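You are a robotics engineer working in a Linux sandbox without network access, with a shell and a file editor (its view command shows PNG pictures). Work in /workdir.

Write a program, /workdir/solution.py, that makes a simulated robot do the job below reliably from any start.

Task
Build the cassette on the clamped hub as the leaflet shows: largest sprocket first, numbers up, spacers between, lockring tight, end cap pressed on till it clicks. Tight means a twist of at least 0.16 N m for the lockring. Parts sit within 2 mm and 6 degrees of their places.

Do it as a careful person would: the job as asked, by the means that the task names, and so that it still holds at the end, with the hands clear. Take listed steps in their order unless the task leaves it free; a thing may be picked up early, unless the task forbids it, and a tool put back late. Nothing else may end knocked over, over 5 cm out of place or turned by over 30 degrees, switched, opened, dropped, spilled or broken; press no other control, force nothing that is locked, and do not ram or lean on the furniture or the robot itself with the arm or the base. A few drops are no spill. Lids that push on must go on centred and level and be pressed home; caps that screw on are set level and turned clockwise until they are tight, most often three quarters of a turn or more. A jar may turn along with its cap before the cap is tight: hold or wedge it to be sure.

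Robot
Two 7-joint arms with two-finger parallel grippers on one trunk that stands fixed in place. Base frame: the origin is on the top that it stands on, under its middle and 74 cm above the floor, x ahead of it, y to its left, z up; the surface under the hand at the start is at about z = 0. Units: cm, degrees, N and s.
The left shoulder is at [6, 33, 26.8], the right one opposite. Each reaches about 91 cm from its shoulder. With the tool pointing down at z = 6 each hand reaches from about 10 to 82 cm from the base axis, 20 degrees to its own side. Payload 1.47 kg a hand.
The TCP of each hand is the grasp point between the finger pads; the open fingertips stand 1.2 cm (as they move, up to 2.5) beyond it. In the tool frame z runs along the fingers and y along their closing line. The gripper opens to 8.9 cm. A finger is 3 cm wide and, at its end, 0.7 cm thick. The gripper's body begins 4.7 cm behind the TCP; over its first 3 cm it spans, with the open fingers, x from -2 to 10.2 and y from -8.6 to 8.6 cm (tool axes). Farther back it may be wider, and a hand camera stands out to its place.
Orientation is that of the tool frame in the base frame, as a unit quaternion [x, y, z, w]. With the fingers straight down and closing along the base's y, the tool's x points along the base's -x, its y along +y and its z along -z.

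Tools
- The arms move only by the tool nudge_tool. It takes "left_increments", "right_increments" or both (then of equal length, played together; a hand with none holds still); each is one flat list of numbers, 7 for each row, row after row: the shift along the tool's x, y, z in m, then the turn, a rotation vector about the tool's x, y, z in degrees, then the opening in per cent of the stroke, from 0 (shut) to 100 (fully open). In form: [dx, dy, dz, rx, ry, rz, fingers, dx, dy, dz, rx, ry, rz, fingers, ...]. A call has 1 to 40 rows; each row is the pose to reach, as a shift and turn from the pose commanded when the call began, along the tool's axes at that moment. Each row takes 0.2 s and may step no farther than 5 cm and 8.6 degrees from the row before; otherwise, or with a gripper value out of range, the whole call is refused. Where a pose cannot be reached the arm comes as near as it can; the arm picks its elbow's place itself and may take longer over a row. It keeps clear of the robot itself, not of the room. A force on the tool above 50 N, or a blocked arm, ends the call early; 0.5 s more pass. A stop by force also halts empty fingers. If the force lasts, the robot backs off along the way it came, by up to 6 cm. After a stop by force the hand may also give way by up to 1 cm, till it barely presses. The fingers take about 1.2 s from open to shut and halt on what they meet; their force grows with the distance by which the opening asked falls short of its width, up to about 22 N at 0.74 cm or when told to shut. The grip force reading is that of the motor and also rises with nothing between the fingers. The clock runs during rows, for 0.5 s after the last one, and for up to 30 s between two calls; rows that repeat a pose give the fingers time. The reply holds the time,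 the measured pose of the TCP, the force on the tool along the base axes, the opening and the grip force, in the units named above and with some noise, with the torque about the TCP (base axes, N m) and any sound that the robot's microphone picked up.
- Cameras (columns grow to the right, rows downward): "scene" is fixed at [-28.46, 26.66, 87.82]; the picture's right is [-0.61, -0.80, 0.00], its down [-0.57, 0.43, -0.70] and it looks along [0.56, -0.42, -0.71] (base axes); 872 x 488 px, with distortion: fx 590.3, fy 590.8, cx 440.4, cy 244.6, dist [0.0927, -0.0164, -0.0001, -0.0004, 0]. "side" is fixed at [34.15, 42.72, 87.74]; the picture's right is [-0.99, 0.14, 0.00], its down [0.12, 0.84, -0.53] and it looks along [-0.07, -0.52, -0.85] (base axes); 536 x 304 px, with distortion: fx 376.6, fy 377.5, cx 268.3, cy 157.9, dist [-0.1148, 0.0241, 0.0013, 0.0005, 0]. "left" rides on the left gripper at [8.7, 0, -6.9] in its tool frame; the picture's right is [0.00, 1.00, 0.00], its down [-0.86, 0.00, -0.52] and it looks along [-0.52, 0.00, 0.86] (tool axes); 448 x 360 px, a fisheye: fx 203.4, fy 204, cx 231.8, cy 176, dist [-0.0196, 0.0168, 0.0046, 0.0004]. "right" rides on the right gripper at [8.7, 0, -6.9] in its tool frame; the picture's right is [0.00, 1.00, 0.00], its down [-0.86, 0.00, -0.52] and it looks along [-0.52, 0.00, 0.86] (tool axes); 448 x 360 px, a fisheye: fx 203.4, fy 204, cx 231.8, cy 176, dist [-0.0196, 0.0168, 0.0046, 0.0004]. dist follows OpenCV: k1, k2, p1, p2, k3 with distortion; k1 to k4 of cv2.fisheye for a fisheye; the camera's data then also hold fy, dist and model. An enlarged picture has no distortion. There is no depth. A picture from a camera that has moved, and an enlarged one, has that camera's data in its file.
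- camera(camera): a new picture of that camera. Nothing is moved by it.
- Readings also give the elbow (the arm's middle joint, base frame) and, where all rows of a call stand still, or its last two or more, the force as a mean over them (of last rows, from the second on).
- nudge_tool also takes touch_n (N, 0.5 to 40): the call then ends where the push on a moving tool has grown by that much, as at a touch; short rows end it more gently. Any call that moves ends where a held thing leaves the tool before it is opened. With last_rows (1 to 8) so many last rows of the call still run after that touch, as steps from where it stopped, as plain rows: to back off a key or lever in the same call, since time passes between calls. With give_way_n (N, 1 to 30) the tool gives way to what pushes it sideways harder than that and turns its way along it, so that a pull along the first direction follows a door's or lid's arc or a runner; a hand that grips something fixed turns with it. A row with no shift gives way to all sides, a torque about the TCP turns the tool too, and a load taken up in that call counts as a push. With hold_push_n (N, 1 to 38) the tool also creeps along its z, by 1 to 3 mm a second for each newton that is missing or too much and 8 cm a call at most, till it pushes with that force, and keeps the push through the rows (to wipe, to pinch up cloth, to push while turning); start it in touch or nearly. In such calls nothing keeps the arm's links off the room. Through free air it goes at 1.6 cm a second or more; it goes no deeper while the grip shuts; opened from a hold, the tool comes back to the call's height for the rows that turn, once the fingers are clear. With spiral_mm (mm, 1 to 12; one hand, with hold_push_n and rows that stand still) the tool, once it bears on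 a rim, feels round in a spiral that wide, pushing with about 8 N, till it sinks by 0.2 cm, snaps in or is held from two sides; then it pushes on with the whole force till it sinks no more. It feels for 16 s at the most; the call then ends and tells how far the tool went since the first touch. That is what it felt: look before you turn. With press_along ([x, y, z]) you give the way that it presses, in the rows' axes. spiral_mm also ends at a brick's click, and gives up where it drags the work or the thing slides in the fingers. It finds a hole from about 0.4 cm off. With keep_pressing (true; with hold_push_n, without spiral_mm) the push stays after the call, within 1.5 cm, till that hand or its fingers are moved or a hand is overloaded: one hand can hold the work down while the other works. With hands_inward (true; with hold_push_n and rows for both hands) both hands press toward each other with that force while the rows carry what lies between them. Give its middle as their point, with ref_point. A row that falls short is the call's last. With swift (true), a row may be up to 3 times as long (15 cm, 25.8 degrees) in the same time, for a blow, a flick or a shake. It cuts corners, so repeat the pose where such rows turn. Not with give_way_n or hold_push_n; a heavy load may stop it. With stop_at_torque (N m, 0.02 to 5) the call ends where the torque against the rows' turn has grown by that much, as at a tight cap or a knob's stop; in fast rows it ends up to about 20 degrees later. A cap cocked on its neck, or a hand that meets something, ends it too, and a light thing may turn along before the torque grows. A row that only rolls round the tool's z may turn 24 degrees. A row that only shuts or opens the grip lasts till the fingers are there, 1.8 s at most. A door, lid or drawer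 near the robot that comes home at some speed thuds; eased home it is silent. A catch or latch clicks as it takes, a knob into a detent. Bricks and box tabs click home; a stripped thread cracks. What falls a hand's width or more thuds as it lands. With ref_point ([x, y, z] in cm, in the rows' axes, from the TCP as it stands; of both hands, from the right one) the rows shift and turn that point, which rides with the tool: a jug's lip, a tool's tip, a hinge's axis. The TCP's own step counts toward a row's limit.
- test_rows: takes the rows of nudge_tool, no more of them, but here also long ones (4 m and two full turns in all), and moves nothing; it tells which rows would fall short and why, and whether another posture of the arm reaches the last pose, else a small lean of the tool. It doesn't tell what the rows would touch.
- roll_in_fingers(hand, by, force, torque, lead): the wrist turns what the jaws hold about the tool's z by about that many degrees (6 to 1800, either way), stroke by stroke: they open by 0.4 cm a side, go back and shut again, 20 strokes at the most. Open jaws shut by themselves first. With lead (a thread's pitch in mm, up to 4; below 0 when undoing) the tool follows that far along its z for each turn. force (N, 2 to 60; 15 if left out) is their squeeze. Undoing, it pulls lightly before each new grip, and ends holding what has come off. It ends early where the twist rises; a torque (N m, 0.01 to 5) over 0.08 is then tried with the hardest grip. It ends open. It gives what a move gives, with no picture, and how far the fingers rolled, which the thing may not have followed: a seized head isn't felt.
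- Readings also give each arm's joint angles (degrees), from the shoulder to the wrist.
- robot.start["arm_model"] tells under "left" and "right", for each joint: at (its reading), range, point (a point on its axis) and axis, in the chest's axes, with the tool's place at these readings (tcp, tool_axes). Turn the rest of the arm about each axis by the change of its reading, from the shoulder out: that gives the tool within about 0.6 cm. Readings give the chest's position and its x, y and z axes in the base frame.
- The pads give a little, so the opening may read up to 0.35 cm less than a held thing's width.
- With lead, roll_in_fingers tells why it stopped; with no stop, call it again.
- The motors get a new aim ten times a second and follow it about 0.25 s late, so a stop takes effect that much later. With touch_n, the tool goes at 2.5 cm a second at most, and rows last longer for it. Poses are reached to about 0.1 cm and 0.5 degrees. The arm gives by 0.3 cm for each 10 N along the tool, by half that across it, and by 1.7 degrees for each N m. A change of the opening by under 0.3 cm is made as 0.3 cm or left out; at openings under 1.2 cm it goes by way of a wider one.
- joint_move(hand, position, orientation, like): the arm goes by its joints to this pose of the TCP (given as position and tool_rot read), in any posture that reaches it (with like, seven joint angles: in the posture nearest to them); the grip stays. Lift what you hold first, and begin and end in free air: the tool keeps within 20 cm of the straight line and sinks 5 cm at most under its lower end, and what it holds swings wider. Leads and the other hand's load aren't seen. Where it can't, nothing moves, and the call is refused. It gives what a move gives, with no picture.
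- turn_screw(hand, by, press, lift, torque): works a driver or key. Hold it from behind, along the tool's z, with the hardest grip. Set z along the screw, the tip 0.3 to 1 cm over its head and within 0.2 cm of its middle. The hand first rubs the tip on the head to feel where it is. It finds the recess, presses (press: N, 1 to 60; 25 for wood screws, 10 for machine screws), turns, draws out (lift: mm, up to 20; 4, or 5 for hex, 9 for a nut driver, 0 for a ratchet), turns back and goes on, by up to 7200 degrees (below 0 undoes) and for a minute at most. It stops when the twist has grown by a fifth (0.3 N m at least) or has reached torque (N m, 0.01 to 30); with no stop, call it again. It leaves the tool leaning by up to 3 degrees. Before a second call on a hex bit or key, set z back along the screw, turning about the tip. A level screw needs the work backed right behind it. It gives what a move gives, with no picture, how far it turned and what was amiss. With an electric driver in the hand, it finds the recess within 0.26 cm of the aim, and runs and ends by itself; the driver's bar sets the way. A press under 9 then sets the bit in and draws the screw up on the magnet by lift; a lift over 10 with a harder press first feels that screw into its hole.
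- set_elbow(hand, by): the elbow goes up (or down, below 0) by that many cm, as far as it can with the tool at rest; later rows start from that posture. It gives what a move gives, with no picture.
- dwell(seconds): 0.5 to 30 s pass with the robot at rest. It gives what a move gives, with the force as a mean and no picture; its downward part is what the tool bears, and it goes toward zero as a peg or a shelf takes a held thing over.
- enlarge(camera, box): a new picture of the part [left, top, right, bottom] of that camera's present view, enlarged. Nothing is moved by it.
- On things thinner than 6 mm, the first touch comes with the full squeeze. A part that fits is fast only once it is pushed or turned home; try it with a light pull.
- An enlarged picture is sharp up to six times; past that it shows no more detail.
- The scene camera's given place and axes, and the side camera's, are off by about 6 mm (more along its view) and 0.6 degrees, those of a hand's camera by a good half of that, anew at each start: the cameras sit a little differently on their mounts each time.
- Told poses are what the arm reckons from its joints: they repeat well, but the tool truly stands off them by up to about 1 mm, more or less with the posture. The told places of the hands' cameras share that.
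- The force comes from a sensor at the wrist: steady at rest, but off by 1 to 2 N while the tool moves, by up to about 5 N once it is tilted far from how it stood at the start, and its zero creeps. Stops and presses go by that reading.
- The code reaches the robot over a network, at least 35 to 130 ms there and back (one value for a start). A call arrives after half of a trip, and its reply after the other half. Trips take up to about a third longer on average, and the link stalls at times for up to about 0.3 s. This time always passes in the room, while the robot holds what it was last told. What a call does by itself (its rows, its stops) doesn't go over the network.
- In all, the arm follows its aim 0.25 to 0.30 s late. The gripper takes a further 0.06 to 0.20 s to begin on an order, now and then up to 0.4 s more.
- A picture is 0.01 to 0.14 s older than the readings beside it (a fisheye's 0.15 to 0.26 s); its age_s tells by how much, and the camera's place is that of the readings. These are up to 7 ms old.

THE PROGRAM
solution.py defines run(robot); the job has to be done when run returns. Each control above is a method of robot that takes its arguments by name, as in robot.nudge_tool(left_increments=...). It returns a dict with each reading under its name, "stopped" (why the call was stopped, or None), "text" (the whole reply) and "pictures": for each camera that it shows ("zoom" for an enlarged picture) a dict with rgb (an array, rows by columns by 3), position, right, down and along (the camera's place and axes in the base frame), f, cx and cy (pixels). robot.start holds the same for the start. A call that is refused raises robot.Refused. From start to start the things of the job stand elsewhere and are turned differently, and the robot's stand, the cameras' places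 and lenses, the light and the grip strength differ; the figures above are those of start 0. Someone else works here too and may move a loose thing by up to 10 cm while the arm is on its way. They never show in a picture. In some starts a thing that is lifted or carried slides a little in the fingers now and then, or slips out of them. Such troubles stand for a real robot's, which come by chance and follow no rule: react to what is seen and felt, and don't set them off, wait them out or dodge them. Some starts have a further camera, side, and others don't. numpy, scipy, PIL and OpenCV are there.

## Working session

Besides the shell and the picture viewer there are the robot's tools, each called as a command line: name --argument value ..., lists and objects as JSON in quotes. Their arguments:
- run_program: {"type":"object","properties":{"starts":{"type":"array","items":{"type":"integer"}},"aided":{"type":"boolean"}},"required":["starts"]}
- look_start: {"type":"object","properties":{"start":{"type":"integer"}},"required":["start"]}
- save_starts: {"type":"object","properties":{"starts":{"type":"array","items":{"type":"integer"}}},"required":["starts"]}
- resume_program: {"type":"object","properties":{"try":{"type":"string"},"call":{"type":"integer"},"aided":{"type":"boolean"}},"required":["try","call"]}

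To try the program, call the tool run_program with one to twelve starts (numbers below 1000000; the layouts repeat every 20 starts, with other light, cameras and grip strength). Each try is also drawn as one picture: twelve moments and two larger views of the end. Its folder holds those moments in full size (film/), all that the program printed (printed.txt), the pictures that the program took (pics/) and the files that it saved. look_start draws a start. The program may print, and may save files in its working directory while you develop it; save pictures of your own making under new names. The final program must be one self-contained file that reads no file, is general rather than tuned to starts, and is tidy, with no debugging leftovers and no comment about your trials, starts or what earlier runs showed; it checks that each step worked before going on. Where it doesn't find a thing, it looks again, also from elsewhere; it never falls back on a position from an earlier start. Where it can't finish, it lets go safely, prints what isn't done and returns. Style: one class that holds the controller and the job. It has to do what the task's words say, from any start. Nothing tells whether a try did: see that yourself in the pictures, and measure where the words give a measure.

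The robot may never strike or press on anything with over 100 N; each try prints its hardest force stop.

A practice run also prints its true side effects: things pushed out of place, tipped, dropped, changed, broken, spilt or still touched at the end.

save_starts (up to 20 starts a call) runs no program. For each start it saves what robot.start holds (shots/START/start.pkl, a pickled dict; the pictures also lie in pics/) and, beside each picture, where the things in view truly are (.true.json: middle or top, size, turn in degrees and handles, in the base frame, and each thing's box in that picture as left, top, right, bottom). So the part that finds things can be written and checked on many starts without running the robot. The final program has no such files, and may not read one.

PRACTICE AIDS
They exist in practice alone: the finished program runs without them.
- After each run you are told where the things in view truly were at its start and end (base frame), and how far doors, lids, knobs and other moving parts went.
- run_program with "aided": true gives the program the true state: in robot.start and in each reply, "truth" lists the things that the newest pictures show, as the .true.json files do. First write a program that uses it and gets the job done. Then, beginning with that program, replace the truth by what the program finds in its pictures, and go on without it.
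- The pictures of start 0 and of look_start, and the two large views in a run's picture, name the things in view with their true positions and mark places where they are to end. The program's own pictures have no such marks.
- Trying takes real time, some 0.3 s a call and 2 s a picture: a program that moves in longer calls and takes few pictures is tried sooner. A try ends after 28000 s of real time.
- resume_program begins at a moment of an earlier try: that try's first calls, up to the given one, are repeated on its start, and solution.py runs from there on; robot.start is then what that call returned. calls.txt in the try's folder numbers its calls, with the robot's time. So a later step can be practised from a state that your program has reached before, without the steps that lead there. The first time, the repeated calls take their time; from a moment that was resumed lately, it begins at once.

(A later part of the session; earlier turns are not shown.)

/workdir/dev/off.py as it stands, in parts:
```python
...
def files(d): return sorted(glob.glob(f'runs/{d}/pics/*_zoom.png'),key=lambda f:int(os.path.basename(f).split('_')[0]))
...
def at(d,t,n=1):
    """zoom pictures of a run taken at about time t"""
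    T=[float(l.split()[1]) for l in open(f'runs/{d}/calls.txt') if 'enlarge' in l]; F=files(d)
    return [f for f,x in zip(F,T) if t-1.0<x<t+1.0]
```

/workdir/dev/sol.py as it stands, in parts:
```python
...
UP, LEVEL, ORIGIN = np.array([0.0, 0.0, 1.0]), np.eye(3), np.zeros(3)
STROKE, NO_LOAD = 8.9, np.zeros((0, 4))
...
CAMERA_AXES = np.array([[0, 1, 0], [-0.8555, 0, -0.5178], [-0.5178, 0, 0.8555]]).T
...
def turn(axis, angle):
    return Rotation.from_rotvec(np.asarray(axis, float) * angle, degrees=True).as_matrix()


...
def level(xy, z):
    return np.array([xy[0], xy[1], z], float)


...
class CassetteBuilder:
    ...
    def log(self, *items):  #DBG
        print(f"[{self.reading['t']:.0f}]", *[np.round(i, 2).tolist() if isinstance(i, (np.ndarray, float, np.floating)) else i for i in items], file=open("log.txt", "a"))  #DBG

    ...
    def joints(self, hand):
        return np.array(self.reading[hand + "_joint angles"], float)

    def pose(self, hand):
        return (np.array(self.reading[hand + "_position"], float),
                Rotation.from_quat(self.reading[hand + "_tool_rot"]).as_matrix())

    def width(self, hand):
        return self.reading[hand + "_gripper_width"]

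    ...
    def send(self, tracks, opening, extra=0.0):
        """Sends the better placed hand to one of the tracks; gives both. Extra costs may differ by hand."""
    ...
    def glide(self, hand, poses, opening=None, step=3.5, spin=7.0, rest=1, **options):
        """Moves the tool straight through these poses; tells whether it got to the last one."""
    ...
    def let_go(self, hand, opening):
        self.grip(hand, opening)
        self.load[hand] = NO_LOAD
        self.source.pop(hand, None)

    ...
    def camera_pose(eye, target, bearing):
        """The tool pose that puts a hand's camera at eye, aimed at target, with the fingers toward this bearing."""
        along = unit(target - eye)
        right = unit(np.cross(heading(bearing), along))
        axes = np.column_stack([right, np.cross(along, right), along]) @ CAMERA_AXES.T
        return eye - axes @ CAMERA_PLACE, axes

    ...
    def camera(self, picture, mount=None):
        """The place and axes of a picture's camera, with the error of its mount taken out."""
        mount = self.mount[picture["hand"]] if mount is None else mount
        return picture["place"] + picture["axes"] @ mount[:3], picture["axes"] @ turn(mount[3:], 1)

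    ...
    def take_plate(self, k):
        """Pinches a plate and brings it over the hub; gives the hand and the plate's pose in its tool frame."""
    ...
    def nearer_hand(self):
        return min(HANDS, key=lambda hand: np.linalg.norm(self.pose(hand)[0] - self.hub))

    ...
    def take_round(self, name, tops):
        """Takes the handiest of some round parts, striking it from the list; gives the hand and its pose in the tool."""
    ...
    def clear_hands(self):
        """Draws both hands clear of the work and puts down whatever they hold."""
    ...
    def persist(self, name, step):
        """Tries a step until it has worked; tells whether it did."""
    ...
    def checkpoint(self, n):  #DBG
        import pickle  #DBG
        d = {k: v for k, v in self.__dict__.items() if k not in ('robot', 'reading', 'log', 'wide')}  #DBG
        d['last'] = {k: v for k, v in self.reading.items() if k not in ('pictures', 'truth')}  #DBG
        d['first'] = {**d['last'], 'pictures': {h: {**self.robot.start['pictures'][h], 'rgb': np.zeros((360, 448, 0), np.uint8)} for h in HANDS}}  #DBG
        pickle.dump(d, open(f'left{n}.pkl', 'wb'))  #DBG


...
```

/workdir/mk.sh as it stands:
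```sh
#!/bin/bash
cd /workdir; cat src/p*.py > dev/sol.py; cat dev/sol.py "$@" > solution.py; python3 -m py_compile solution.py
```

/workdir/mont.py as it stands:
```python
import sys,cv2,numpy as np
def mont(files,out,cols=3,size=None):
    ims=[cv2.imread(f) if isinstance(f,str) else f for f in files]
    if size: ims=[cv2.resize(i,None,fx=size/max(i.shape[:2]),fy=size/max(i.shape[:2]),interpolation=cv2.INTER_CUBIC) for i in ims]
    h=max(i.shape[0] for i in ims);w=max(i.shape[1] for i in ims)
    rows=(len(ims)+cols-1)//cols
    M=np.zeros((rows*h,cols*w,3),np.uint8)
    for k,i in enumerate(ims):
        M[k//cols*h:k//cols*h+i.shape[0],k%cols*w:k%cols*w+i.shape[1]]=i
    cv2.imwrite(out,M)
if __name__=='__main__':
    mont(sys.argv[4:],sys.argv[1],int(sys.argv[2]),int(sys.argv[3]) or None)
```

View /workdir/v/a.png

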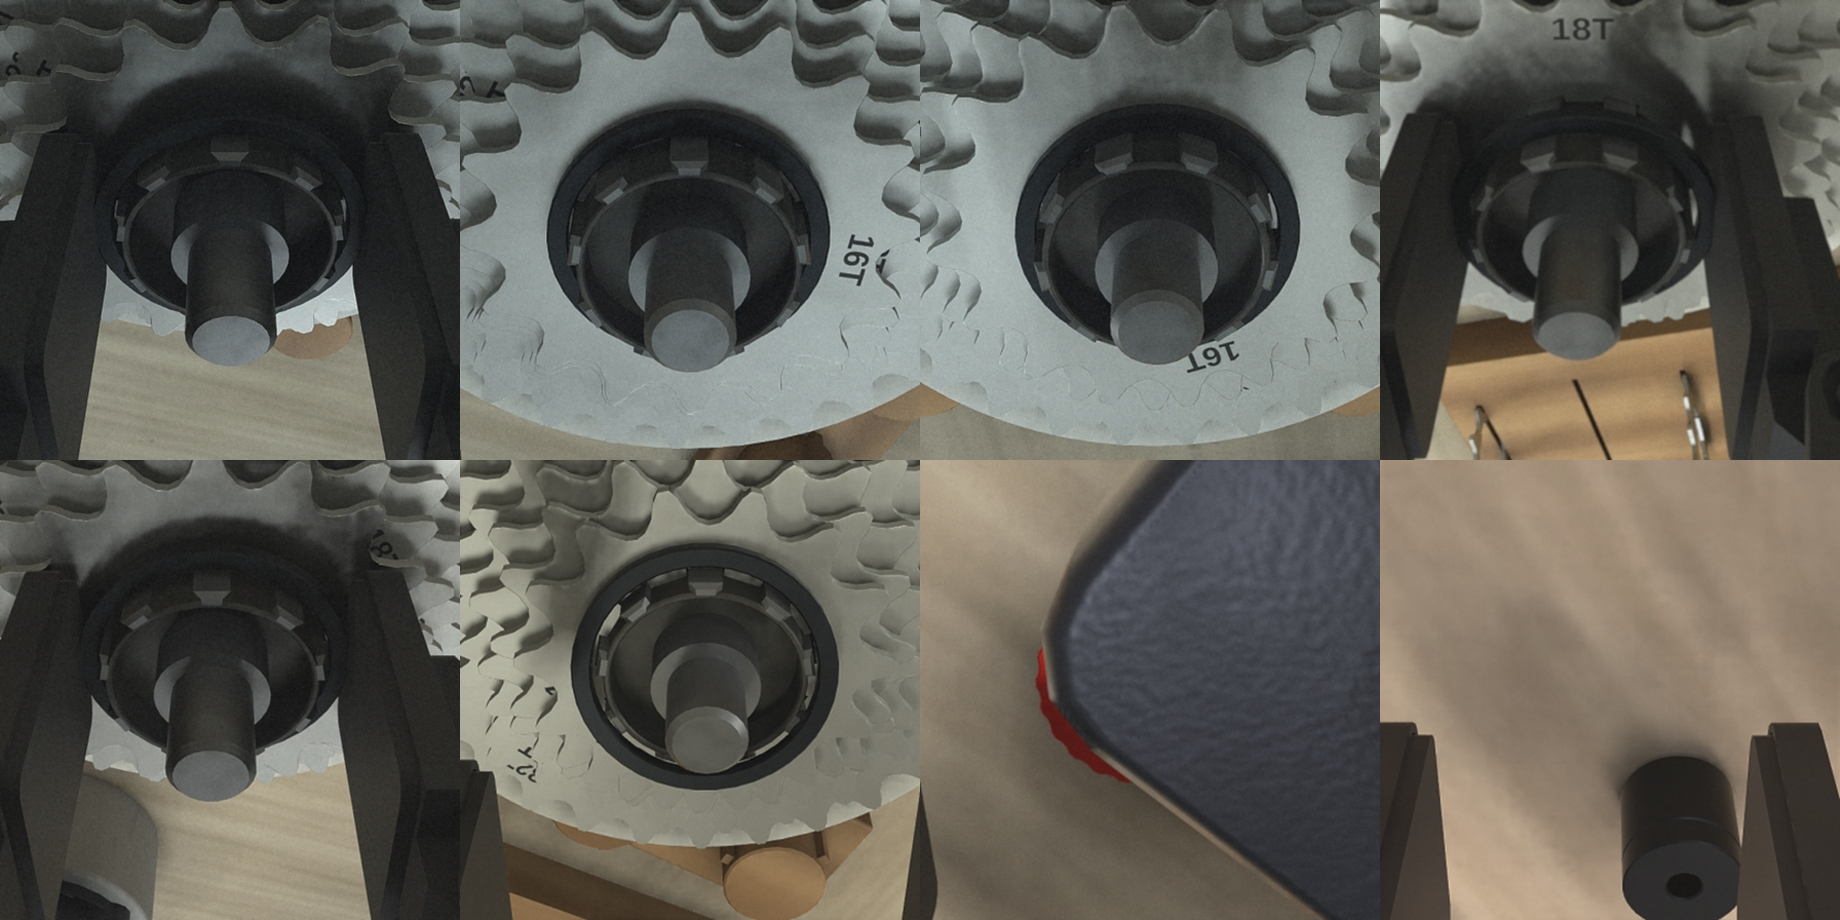

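```bash
cd /workdir; grep -E "loose end cap|take end cap" runs/043_start237/log.txt | tail -2 | cut -c1-200; grep -h '] ALL' runs/043_start237/log.txt | grep -o 'end cap[^t]*t[0-9]*\|[a-z ]*cap\[[^t]*t[0-9]*'; for r in 239 242; do echo == $r; grep -E "\] rack|racked|STEP" runs/043_start$r/log.txt | head -24 | cut -c1-170; grep -h '] ALL' runs/043_start$r/log.txt | cut -c1-120; done; echo; sed -n '/STEP end cap/,/TROUBLE/p' runs/043_start241/log.txt | head -32 | cut -c1-200; sed -n '/STEP lockring/,/twists/p' runs/043_start234/log.txt | grep -A7 'jm\|roll' | tail -22 | cut -c1-250
```

```text
[1091] loose end cap [([19.5, 6.7, -0.2], 1.0), ([24.2, 11.0, 1.7], 0.35), ([31.1, 8.1, 2.1], 0.33), ([38.9, 18.8, 1.8], 0.29), ([27.0, 19.0, 1.9], 0.21)]
[1105] take end cap right -15 120 [20.14, 5.55, 1.75] [0.22, -0.24, -0.25] 0.94
== 239
[0] STEP survey
[46] rack [33.11, 20.84, 2.0] 0.41 0.42
[46] rack [33.69, 21.01, 2.0] 0.38 0.48
[58] rack [33.63, -29.32, 2.0] -13.37 0.08
[58] rack [33.52, -29.72, 2.0] -7.87 0.06
[58] racked [8, 6, 3, 4, 1, 9, 5, 7, 2, 0] [1.56, 1.48, 1.47, 1.48, 1.52, 1.36, 1.24, 1.38, 1.25, 0.94]
[58] STEP spoke guard
[70] STEP spoke guard
[91] rack [33.13, 20.95, 2.0] 0.34 0.47
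[91] rack [33.78, 21.09, 2.0] 0.52 0.48
[101] rack [31.28, -28.11, 2.0] -17.6 0.48
[101] rack [34.16, -29.15, 2.0] -17.54 0.44
[101] racked [8, 6, 3, 4, 1, 9, 5, 7, 2, 0] [1.56, 1.5, 1.47, 1.45, 1.51, 1.59, 1.41, 1.54, 1.46, 1.17]
[112] STEP spoke guard
[132] rack [33.16, 21.12, 2.0] 0.39 0.5
[132] rack [33.76, 20.88, 2.0] 0.51 0.47
[142] rack [33.51, -28.82, 2.0] -17.6 0.53
[142] rack [34.18, -29.06, 2.0] -17.57 0.47
[142] racked [8, 6, 3, 4, 1, 9, 5, 7, 2, 0] [1.54, 1.48, 1.51, 1.44, 1.48, 1.61, 1.4, 1.54, 1.47, 1.16]
[157] STEP spoke guard
[177] rack [33.15, 20.93, 2.0] 0.36 0.47
[177] rack [33.75, 20.89, 2.0] 0.44 0.48
[187] rack [31.2, -28.08, 2.0] -17.67 0.5
[187] rack [34.13, -29.11, 2.0] -17.53 0.5
[67] ALL spoke guard[42.5,-32.1,7.7]t92 thirty-two[43.1,21.0,7.3]t88 spacer[21.3,6.6,2.7]t0 twenty-eight[38.4,-30.5,6.5]
[109] ALL spoke guard[42.5,-32.1,7.7]t92 thirty-two[43.1,21.0,7.3]t88 spacer[21.3,6.6,2.7]t0 twenty-eight[38.4,-30.5,6.5
[154] ALL spoke guard[42.5,-32.1,7.7]t92 thirty-two[43.1,21.0,7.3]t88 spacer[21.3,6.6,2.7]t0 twenty-eight[38.4,-30.5,6.5
== 242
[0] STEP survey
[47] rack [29.8, 24.08, 2.0] 2.44 0.45
[47] rack [30.43, 24.12, 2.0] 2.42 0.47
[64] rack [27.3, -23.71, 2.0] 2.66 0.06
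[64] rack [24.43, -23.93, 2.0] -0.37 0.08
[64] racked [8, 6, 3, 4, 1, 0, 9, 5, 7, 2] [1.59, 1.52, 1.56, 1.53, 1.52, 0.66, 1.28, 1.15, 1.02, 0.88]
[64] STEP spoke guard
[76] STEP spoke guard
[97] rack [29.83, 24.06, 2.0] 2.48 0.42
[97] rack [30.38, 24.13, 2.0] 2.4 0.47
[108] rack [27.88, -26.98, 2.0] -18.62 0.53
[108] rack [28.51, -27.21, 2.0] -18.6 0.48
[108] racked [8, 6, 3, 4, 1, 9, 5, 7, 2, 0] [1.59, 1.52, 1.54, 1.52, 1.55, 1.63, 1.45, 1.57, 1.44, 1.26]
[122] STEP spoke guard
[143] rack [29.84, 24.15, 2.0] 2.4 0.44
[143] rack [30.42, 24.22, 2.0] 2.46 0.45
[153] rack [27.92, -27.01, 2.0] -18.73 0.5
[153] rack [28.54, -27.15, 2.0] -18.7 0.56
[153] racked [8, 6, 3, 4, 1, 9, 5, 7, 2, 0] [1.59, 1.52, 1.56, 1.52, 1.53, 1.65, 1.5, 1.56, 1.45, 1.3]
[167] STEP spoke guard
[190] rack [29.86, 24.14, 2.0] 2.39 0.47
[190] rack [30.39, 24.43, 2.0] 2.45 0.47
[200] rack [28.39, -27.15, 2.0] -18.75 0.42
[200] rack [28.52, -27.22, 2.0] -18.52 0.48
[71] ALL spoke guard[37.1,-29.8,7.7]t92 thirty-two[39.9,24.8,7.3]t88 spacer[17.5,13.3,2.7]t0 twenty-eight[32.8,-28.8,6.5
[119] ALL spoke guard[37.1,-29.8,7.7]t92 thirty-two[39.9,24.8,7.3]t88 spacer[17.5,13.3,2.7]t0 twenty-eight[32.8,-28.8,6.
[164] ALL spoke guard[37.1,-29.8,7.7]t92 thirty-two[39.9,24.8,7.3]t88 spacer[17.5,13.3,2.7]t0 twenty-eight[32.8,-28.8,6.

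[1151] STEP end cap
[1151] send {'left': 0, 'right': 0}
[1151] jm right [44.85, -24.5, 34.45] [-0.2, -15.3, 13.8, 113.2, -2.5, 82.6, 24.6] dq 0.9 None
[1153] jm right [25.55, -46.69, 44.29] [-35.0, -40.0, 0.0, 115.0, 0.0, 105.0, 24.6] dq 0.4 None
[1155] glide left [25.55, 46.69, 44.29] err [0.02, -0.04, -0.03] w 8.88 F [0.1, 0.2, 0.1]  []
[1156] jm left [27.95, 25.36, 29.19] [-16.66, -47.08, -2.1, 150.17, 34.31, 93.44, -122.42] dq 3.36 None
[1158] glide left [27.95, 25.36, 29.19] err [0.01, -0.04, 0.08] w 8.88 F [0.4, 0.9, -0.4]  []
[1158] loose end cap [([20.1, -8.3, 1.8], 0.27), ([31.0, 3.9, 2.0], 0.31), ([21.7, 16.7, 1.0], 1.0), ([34.0, 3.2, 1.8], 0.31), ([40.1, -7.0, 1.8], 0.27)]
[1158] send {'left': 217, 'right': 204}
[1158] jm left [25.55, 46.69, 44.29] [-35.0, -40.0, 0.0, 115.0, 0.0, 105.0, -120.0] dq 0.7 None
[1162] glide right [25.55, -46.69, 44.29] err [-0.02, -0.0, -0.0] w 3.48 F [0.1, 0.0, 0.1]  []
[1164] jm right [18.89, 2.17, 20.76] [47.09, -17.3, 36.03, 138.2, -21.56, 61.25, -29.58] dq 0.21 None
[1168] jm right [12.44, 15.12, 10.52] [34.88, 15.6, 57.06, 131.78, -64.27, 44.59, -55.03] dq 1.32 None
[1170] jm right [16.91, 15.12, 10.12] [32.45, 19.87, 57.47, 129.94, -72.59, 51.36, -58.75] dq 1.37 None
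[1171] glide right [16.91, 15.12, 10.12] err [0.04, 0.0, 0.0] w 3.48 F [-0.2, 0.1, 0.0]  []
[1172] glide right [19.07, 15.9, 6.84] err [0.04, -0.05, -0.04] w 3.48 F [0.0, 0.2, 0.5]  []
[1173] take end cap right -35 200 [22.02, 17.01, 1.84] [0.21, 0.11, -0.16] 1.0
[1173] glide right [19.28, 16.01, 6.68] err [-0.02, -0.02, 0.03] w 3.48 F [0.2, 0.1, 0.3]  []
[1174] glide right [21.43, 16.8, 3.4] err [-0.0, 0.03, 0.03] w 3.48 F [-0.1, 0.1, 0.2]  []
[1177] glide right [21.43, 16.8, 3.4] err [-0.01, 0.03, 0.02] w 1.89 F [0.0, 0.0, 0.0]  []
[1178] glide right [21.43, 16.8, 4.4] err [-0.0, 0.01, -0.03] w 1.89 F [0.2, -0.1, -0.3]  []
[1180] glide right [21.43, 16.8, 4.9] err [-0.01, -0.01, -0.04] w 1.89 F [0.0, 0.0, -0.1]  []
[1181] glide right [19.28, 16.01, 8.18] err [0.05, -0.01, -0.03] w 1.89 F [-0.1, 0.1, -0.2]  []
[1182] jm right [10.56, 11.46, 10.43] [48.41, 12.95, 49.45, 130.74, -52.29, 55.47, -39.95] dq 0.21 None
[1184] jm right [20.83, -9.97, 23.25] [31.02, -8.16, 57.22, 133.66, -31.84, 98.87, -46.03] dq 2.38 None
[1186] jm right [30.16, 11.33, 24.17] [27.71, 12.43, 52.49, 109.12, -45.83, 76.4, -63.23] dq 1.99 None
[1187] glide right [30.16, 11.33, 24.17] err [0.01, 0.02, -0.02] w 1.89 F [0.3, 0.0, -0.1]  []
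[1188] glide right [30.16, 11.33, 21.67] err [-0.02, 0.01, 0.01] w 1.89 F [0.4, 0.1, 0.2]  []
[1189] in hand end cap slide [0.23, -0.03, -0.28] [19.11, -7.23] 0.65
[1189] stack [-0.05, 0.03, -0.06] 0.28
[1189] glide right [30.0, 11.43, 19.87] err [0.05, -0.01, 1.14] w 1.89 F [0.2, 0.1, -0.3]  ['right hand out of reach, approached as far as the arm can: row 3 (row 3: the arm would meet the other arm; 
[1190] glide right [30.0, 11.43, 18.27] err [0.05, -0.01, 2.73] w 1.89 F [0.1, 0.0, -0.3]  ['right hand out of reach, approached as far as the arm can: row 2 (row 2: the arm would meet the other arm; 
[1020] glide left [35.81, 16.0, 17.62] err [-0.02, -0.02, -0.01] w 3.8 F [5.4, 9.1, 0.6]  ['left hand out of reach, approached as far as the arm can: row 3 (row 3: joint 5, 7 at its end (1 is at the shoulder); short by 0.3 cm and 1.0 degrees)']
[1021] glide left [35.79, 15.98, 17.61] err [-0.02, -0.02, -0.02] w 3.8 F [9.1, 15.1, 0.2]  ['left hand out of reach, approached as far as the arm can: row 4 (row 4: joint 5, 7 at its end (1 is at the shoulder); short by 0.3 cm and 1.0 degrees)']
[1022] glide left [35.77, 15.96, 17.59] err [0.0, 0.04, 0.01] w 3.8 F [12.5, 20.7, 0.2]  ['left hand out of reach, approached as far as the arm can: row 4 (row 4: joint 5, 7 at its end (1 is at the shoulder); short by 0.3 cm and 2.0 degrees)']
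[1024] glide left [35.77, 16.0, 17.6] err [0.0, 0.02, 0.0] w 5.16 F [0.6, 0.2, 0.2]  []
--
[1290] jm left [35.83, 16.12, 22.0] [-9.85, -30.02, 34.91, 141.23, 18.37, 65.28, -126.62] dq 0.65 None
[1291] glide left [35.83, 16.12, 22.0] err [-0.04, 0.05, -0.04] w 5.12 F [0.5, 0.5, 0.4]  []
[1292] glide left [35.83, 16.12, 20.0] err [-0.05, 0.05, -0.02] w 5.12 F [0.3, 0.6, 0.5]  []
[1293] stack [-0.06, -0.12, 0.08] 0.41
[1293] glide left [35.8, 16.06, 17.62] err [-0.07, -0.0, 0.05] w 5.12 F [0.1, 0.5, 0.7]  []
[1295] glide left [35.8, 16.06, 17.62] err [-0.0, -0.04, 0.06] w 3.76 F [2.0, -1.6, 0.6]  []
[1296] glide left [35.8, 16.06, 17.62] err [-0.08, 0.05, -0.03] w 5.12 F [0.4, 0.5, 0.5]  []
[1350] roll 720.0 None : 5 [35.83, 16.07, 17.56]
[1350] glide left [35.8, 16.06, 17.42] err [-0.0, -0.02, -0.07] w 5.12 F [0.3, 0.4, 0.2]  []
[1386] roll 233.0 the twist at the wrist rose to the torque asked for : 4
stopped: the twist at the wrist rose to the torque asked for [35.85, 16.0, 17.29]
[1386] glide left [35.8, 16.06, 17.42] err [-0.0, 0.05, -0.02] w 5.24 F [0.2, 0.5, 0.1]  []
[1387] glide left [35.8, 16.06, 17.42] err [-0.02, -0.02, 0.0] w 3.72 F [-0.2, 0.6, 0.6]  []
[1388] glide left [35.8, 16.06, 17.42] err [-0.0, -0.03, 0.0] w 3.72 F [0.6, -0.2, 0.3]  []
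[1390] glide left [35.8, 16.06, 17.42] err [-0.0, -0.03, 0.0] w 3.72 F [0.2, 0.0, 0.3]  []
[1391] glide left [35.8, 16.06, 17.42] err [-0.0, -0.03, 0.0] w 3.76 F [0.0, 0.2, 0.6]  []
[1393] glide left [35.8, 16.06, 17.42] err [-0.01, -0.02, 0.0] w 3.76 F [0.1, 0.5, 0.2]  []
```

```bash
cd /workdir; for r in runs/043*; do echo "${r: -3} $(sed -n '/STEP lockring/,/\] roll/p' $r/log.txt | grep '] jm' | tail -1 | sed -E 's/.*jm (l|r)[a-z]+ \[[^]]*\] /\1 /; s/ dq.*//') $(grep '\] roll' $r/log.txt | awk '{print $3}' | tr '\n' ' ') | $(grep -E 'in hand (end cap|lockring)' $r/log.txt | sed -E 's/.*in hand (.).*slide/\1/' | tr '\n' ' ')"; done; grep -A2 '\] roll' runs/043_start234/log.txt | head -9 | cut -c1-260; grep -n "roll_in" runs/043_start234/calls.txt | head -3 | cut -c1-200
cd dev; python3 - <<'P'
from off import *
F=[at('043_start239',109)[0],at('043_start239',154)[0],at('043_start242',119)[0],at('043_start241',1189)[0]]
F+=files('043_start242')[0:0]+at('043_start242',153)[:1]+at('043_start239',142)[:1]
print(F); os.system('python3 mont.py v/a.png 3 560 '+' '.join(F))
P
```

```text
232 r [6.4, -11.94, 35.73, 128.59, 7.91, 61.38, -62.27] 720.0 720.0 677.0 1.0  | l [-0.09, 0.0, 0.68] [-0.06, 0.78] 1.0 e [0.16, 0.19, -0.08] [13.28, 3.62] 0.69 
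233 l [34.27, -10.18, 26.23, 128.14, 5.12, 61.11, 17.66] 720.0 720.0 710.0  | l [-0.13, -0.05, 0.1] [-0.74, 0.64] 1.0 e [-0.02, 0.11, -0.02] [-0.07, -0.09] 0.83 
234 l [-9.85, -30.02, 34.91, 141.23, 18.37, 65.28, -126.62] 561.0 162.0 162.0 139.0 165.0 720.0 233.0  | l [0.02, 0.05, -0.0] [1.39, -0.29] 1.0 e [-0.05, 0.02, 0.05] [21.47, 0.73] 0.62 
235   | 
236 l [8.98, 28.92, 60.17, 95.5, -26.31, 71.13, -85.16] 720.0 720.0 676.0  | l [-0.16, 0.0, -0.0] [1.09, -0.01] 0.9 e [-0.11, 0.01, 0.01] [1.4, -1.18] 0.96 
237 r [31.98, -9.35, 20.9, 127.78, 3.8, 61.02, -69.22] 720.0 720.0 672.0  | l [0.12, -0.02, -0.13] [-1.32, 0.56] 0.73 e [0.02, -0.02, -0.16] [-0.33, -0.11] 0.85 
238 r [31.22, 23.6, 33.62, 91.53, -13.73, 69.04, -32.44] 720.0 720.0 675.0  | l [-0.1, -0.03, 0.06] [-0.57, -0.49] 0.98 e [0.01, -0.03, -0.05] [-0.53, 0.99] 0.88 
239 r [42.18, -16.39, 6.78, 135.07, 2.18, 61.22, -52.36] 720.0 720.0 676.0  | l [-0.16, -0.0, 0.12] [0.06, -0.34] 1.0 e [-0.05, -0.07, -0.08] [-0.41, -0.42] 0.92 
240   | 
241 r [19.16, 9.94, 44.21, 109.42, -7.72, 63.63, 26.38] 720.0 720.0 673.0  | l [-0.08, 0.02, 0.07] [-1.35, -0.81] 0.98 e [0.23, -0.03, -0.28] [19.11, -7.23] 0.65 
242 r [35.98, -15.06, 22.16, 132.81, 6.41, 61.33, -45.63] 720.0 720.0 673.0  | l [0.09, -0.01, -0.04] [-1.7, 1.05] 0.79 e [-0.17, -0.03, 0.05] [-1.5, 1.81] 1.0 
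243 l [-5.67, -19.63, 62.09, 126.99, 19.31, 63.83, -113.81] 720.0 720.0 720.0 1.0  | l [-0.1, -0.13, 0.28] [-2.91, -2.52] 1.0 e [0.02, -0.17, -0.05] [-0.49, -0.44] 0.67 
[1015] roll 561.0 None : 8 [35.83, 16.04, 17.4]
[1015] glide left [35.82, 16.09, 17.62] err [-0.01, -0.08, -0.01] w 5.16 F [0.2, 0.2, 0.3]  []
[1016] glide left [35.82, 16.09, 17.62] err [0.0, -0.08, 0.0] w 3.8 F [1.6, -2.3, 0.2]  []
--
[1079] roll 162.0 the arm has no room for the strokes : 7
stopped: the arm has no room for the  [35.84, 15.99, 17.6]
[1079] glide left [35.82, 16.09, 17.42] err [0.0, -0.08, -0.04] w 5.2 F [0.1, 0.0, 0.4]  []
--
[1142] roll 162.0 the arm has no room for the strokes : 7
757:757 1015.2 s roll_in_fingers
766:766 1079.1 s roll_in_fingers
775:775 1141.5 s roll_in_fingers
['runs/043_start239/pics/114_zoom.png', 'runs/043_start239/pics/157_zoom.png', 'runs/043_start242/pics/118_zoom.png', 'runs/043_start241/pics/894_zoom.png', 'runs/043_start242/pics/153_zoom.png', 'runs/043_start239/pics/149_zoom.png']
```

View /workdir/v/a.png

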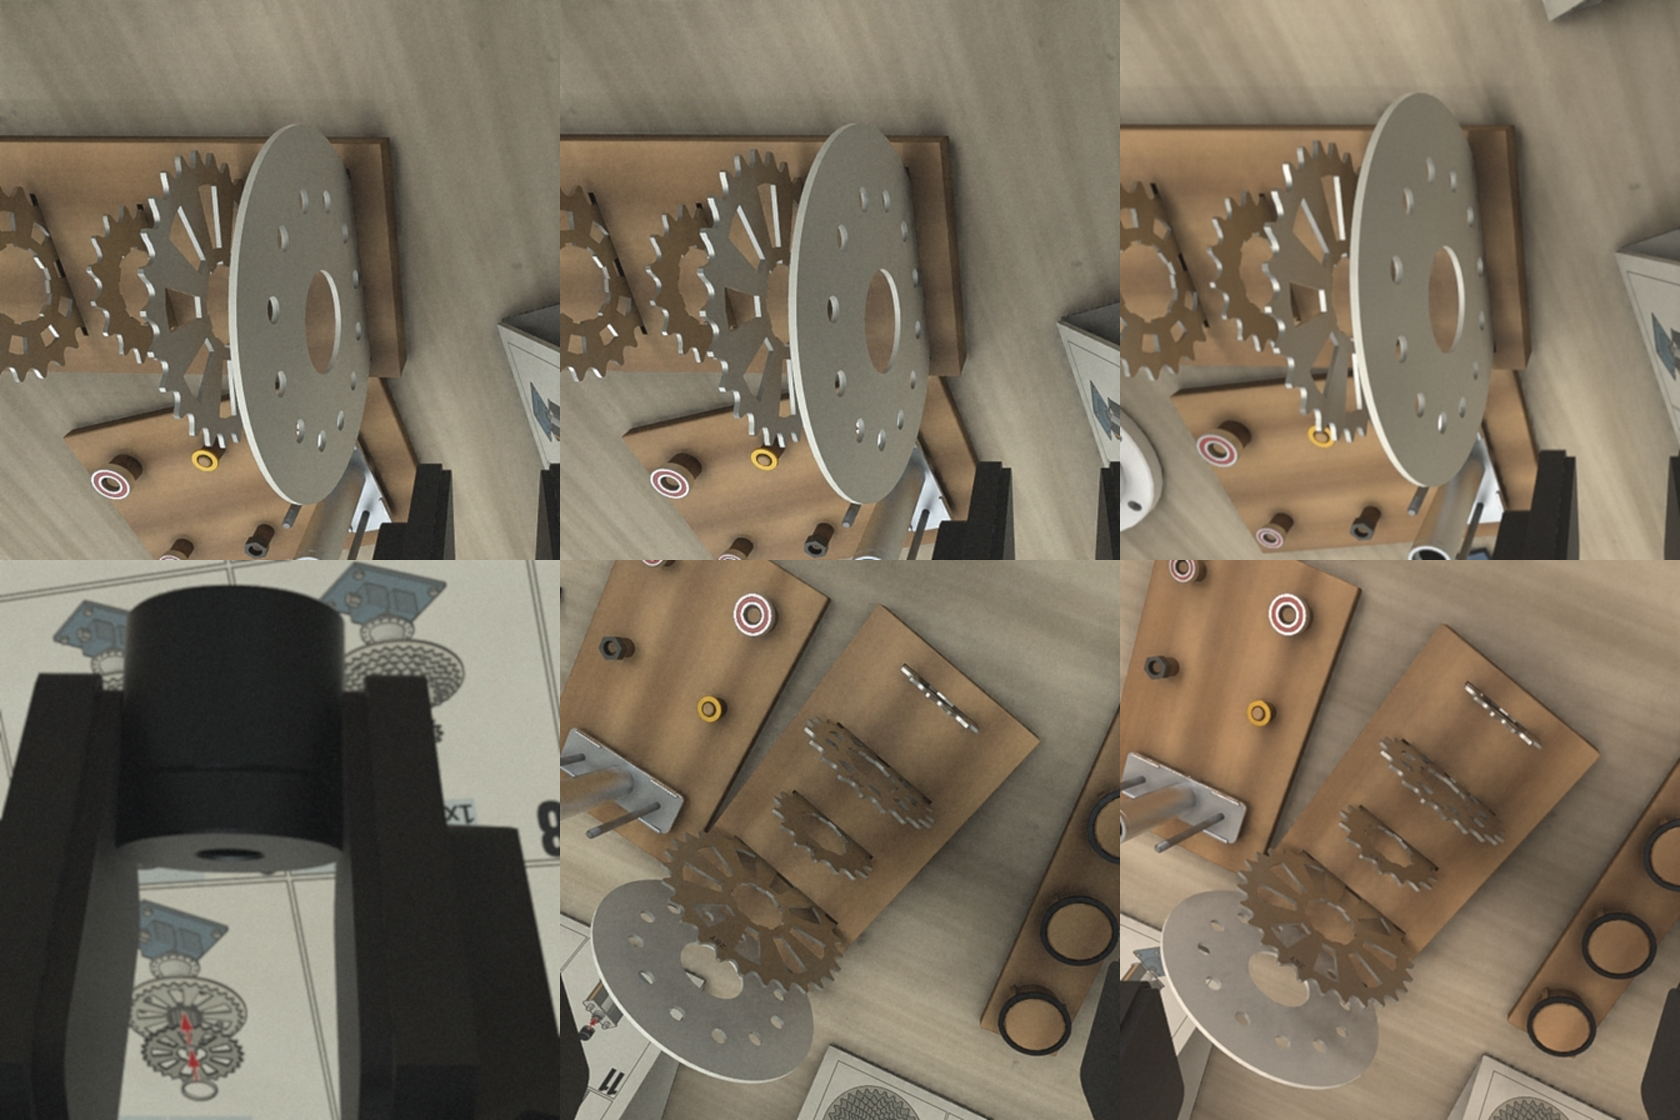

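```bash
cd /workdir; cat > dev/x44.py <<'P'
import pickle
class Drop(CassetteBuilder):
    mode=None; nshots=0
    def snap(self,hand,target,radius):
        self.nshots+=1; return super().snap(hand,target,radius)
    def drop(self,hand):
        p,ax=self.aim[hand]; d=self.dice
        self.glide(hand,[(p+level(d.normal(0,.45,2),0),turn(d.normal(0,2.5,3),1)@ax)])
        self.where=self.pose(hand)[0]+self.pose(hand)[1][:,2]*(5 if self.width(hand)<1 else 1.5)
        self.let_go(hand,self.width(hand)+1.2); self.glide(hand,[self.aim[hand]],rest=5); self.mode=None; raise RuntimeError('dropped')
    def pick(self,hand,track,least,most):
        super().pick(hand,track,least,most)
        if self.mode=='top': self.drop(hand)
    def hop(self,hand,q):
        if self.mode=='carry' and not self.opening[hand]:
            q0=self.joints(hand); super().hop(hand,q0+(q-q0)*self.dice.uniform(.25,.9)); self.drop(hand)
        return super().hop(hand,q)
    def all_truth(self):
        T={}
        for cam in ('scene',self.nearer_hand(),self.last_viewer):
            for t in self.robot.camera(camera=cam).get('truth',[]): T[(t['name'],*t['centre'])]=t
        return list(T.values())
    def views(self,tag,eyes,radius,base):
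        rec={'tag':tag,'where':self.where,'stations':[],'racked':dict(self.racked),'stacked':dict(self.stacked)}; target=level(self.where,4 if radius>15 else 2)
        for e in eyes:
            try:
                eye=level(self.where,0)+e
                hand,_=self.send([[self.camera_pose(eye,target,b)] for b in range(0,360,20)],STROKE); self.last_viewer=hand
                p,ax=self.aim[hand]; st=[]
                for d in (ORIGIN,base*ax[:,1],base*ax@CAMERA_AXES[:,1]*-1):
                    self.glide(hand,[(p+d,ax)],rest=2); st.append((self.nshots,hand,self.pose(hand),self.width(hand))); self.snap(hand,target,radius)
                rec['stations'].append(st)
            except RuntimeError as x: self.log('ERR view',x)
        rec['truth']=self.all_truth(); self.REC.append(rec); pickle.dump(self.REC,open('rec.pkl','wb'))
        self.log('DROP',tag,self.where,[(t['name'],t['centre'],t['tilt']) for t in rec['truth'] if (tag=='spacer')==('spacer' in t['name']) and (min(abs(t['tilt']-90),t['tilt'] if tag=='spacer' and abs(t['centre'][2]-2.7)<.1 else 99)>3)])
def run(robot):
    c=Drop(robot); c.REC=[]; c.dice=np.random.default_rng(int(abs(robot.start['left_position'][0]*1000+robot.start['right_position'][1]*77)))
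    c.persist('survey',c.survey); c.checkpoint(20); v=c.dice.integers(0,4); ks=(0,1); c.log('VARIANT',v)
    if v==1:
        for k in (0,1): c.persist('p',partial(c.fit_plate,k))
        ks=(2,3)
    for n in range(2):
        c.mode='top'
        try: c.take_round('pegged spacer',c.spacers)
        except RuntimeError as e:
            c.clear_hands()
            if 'dropped' in str(e):
                s=np.sign(c.hub[1]-c.where[1]); c.views('spacer',[np.array([-6,0,26]),np.array([3,0,28])],10,3.5)
    for k in ks:
        c.mode='carry' if v==2 else 'top'
        try: c.take_plate(k)
        except RuntimeError as e:
            c.clear_hands(); c.racked.pop(k,None)
            if 'dropped' in str(e):
                s=np.sign(c.hub[1]-c.where[1]); c.views(k,[np.array([8,0,40]),np.array([-14,0,38]),np.array([-3,13*s,38])],20,5)
            else: c.log('ERR',e)
    c.clear_hands()
P
./mk.sh dev/x44.py
```

```text
(no output)
```

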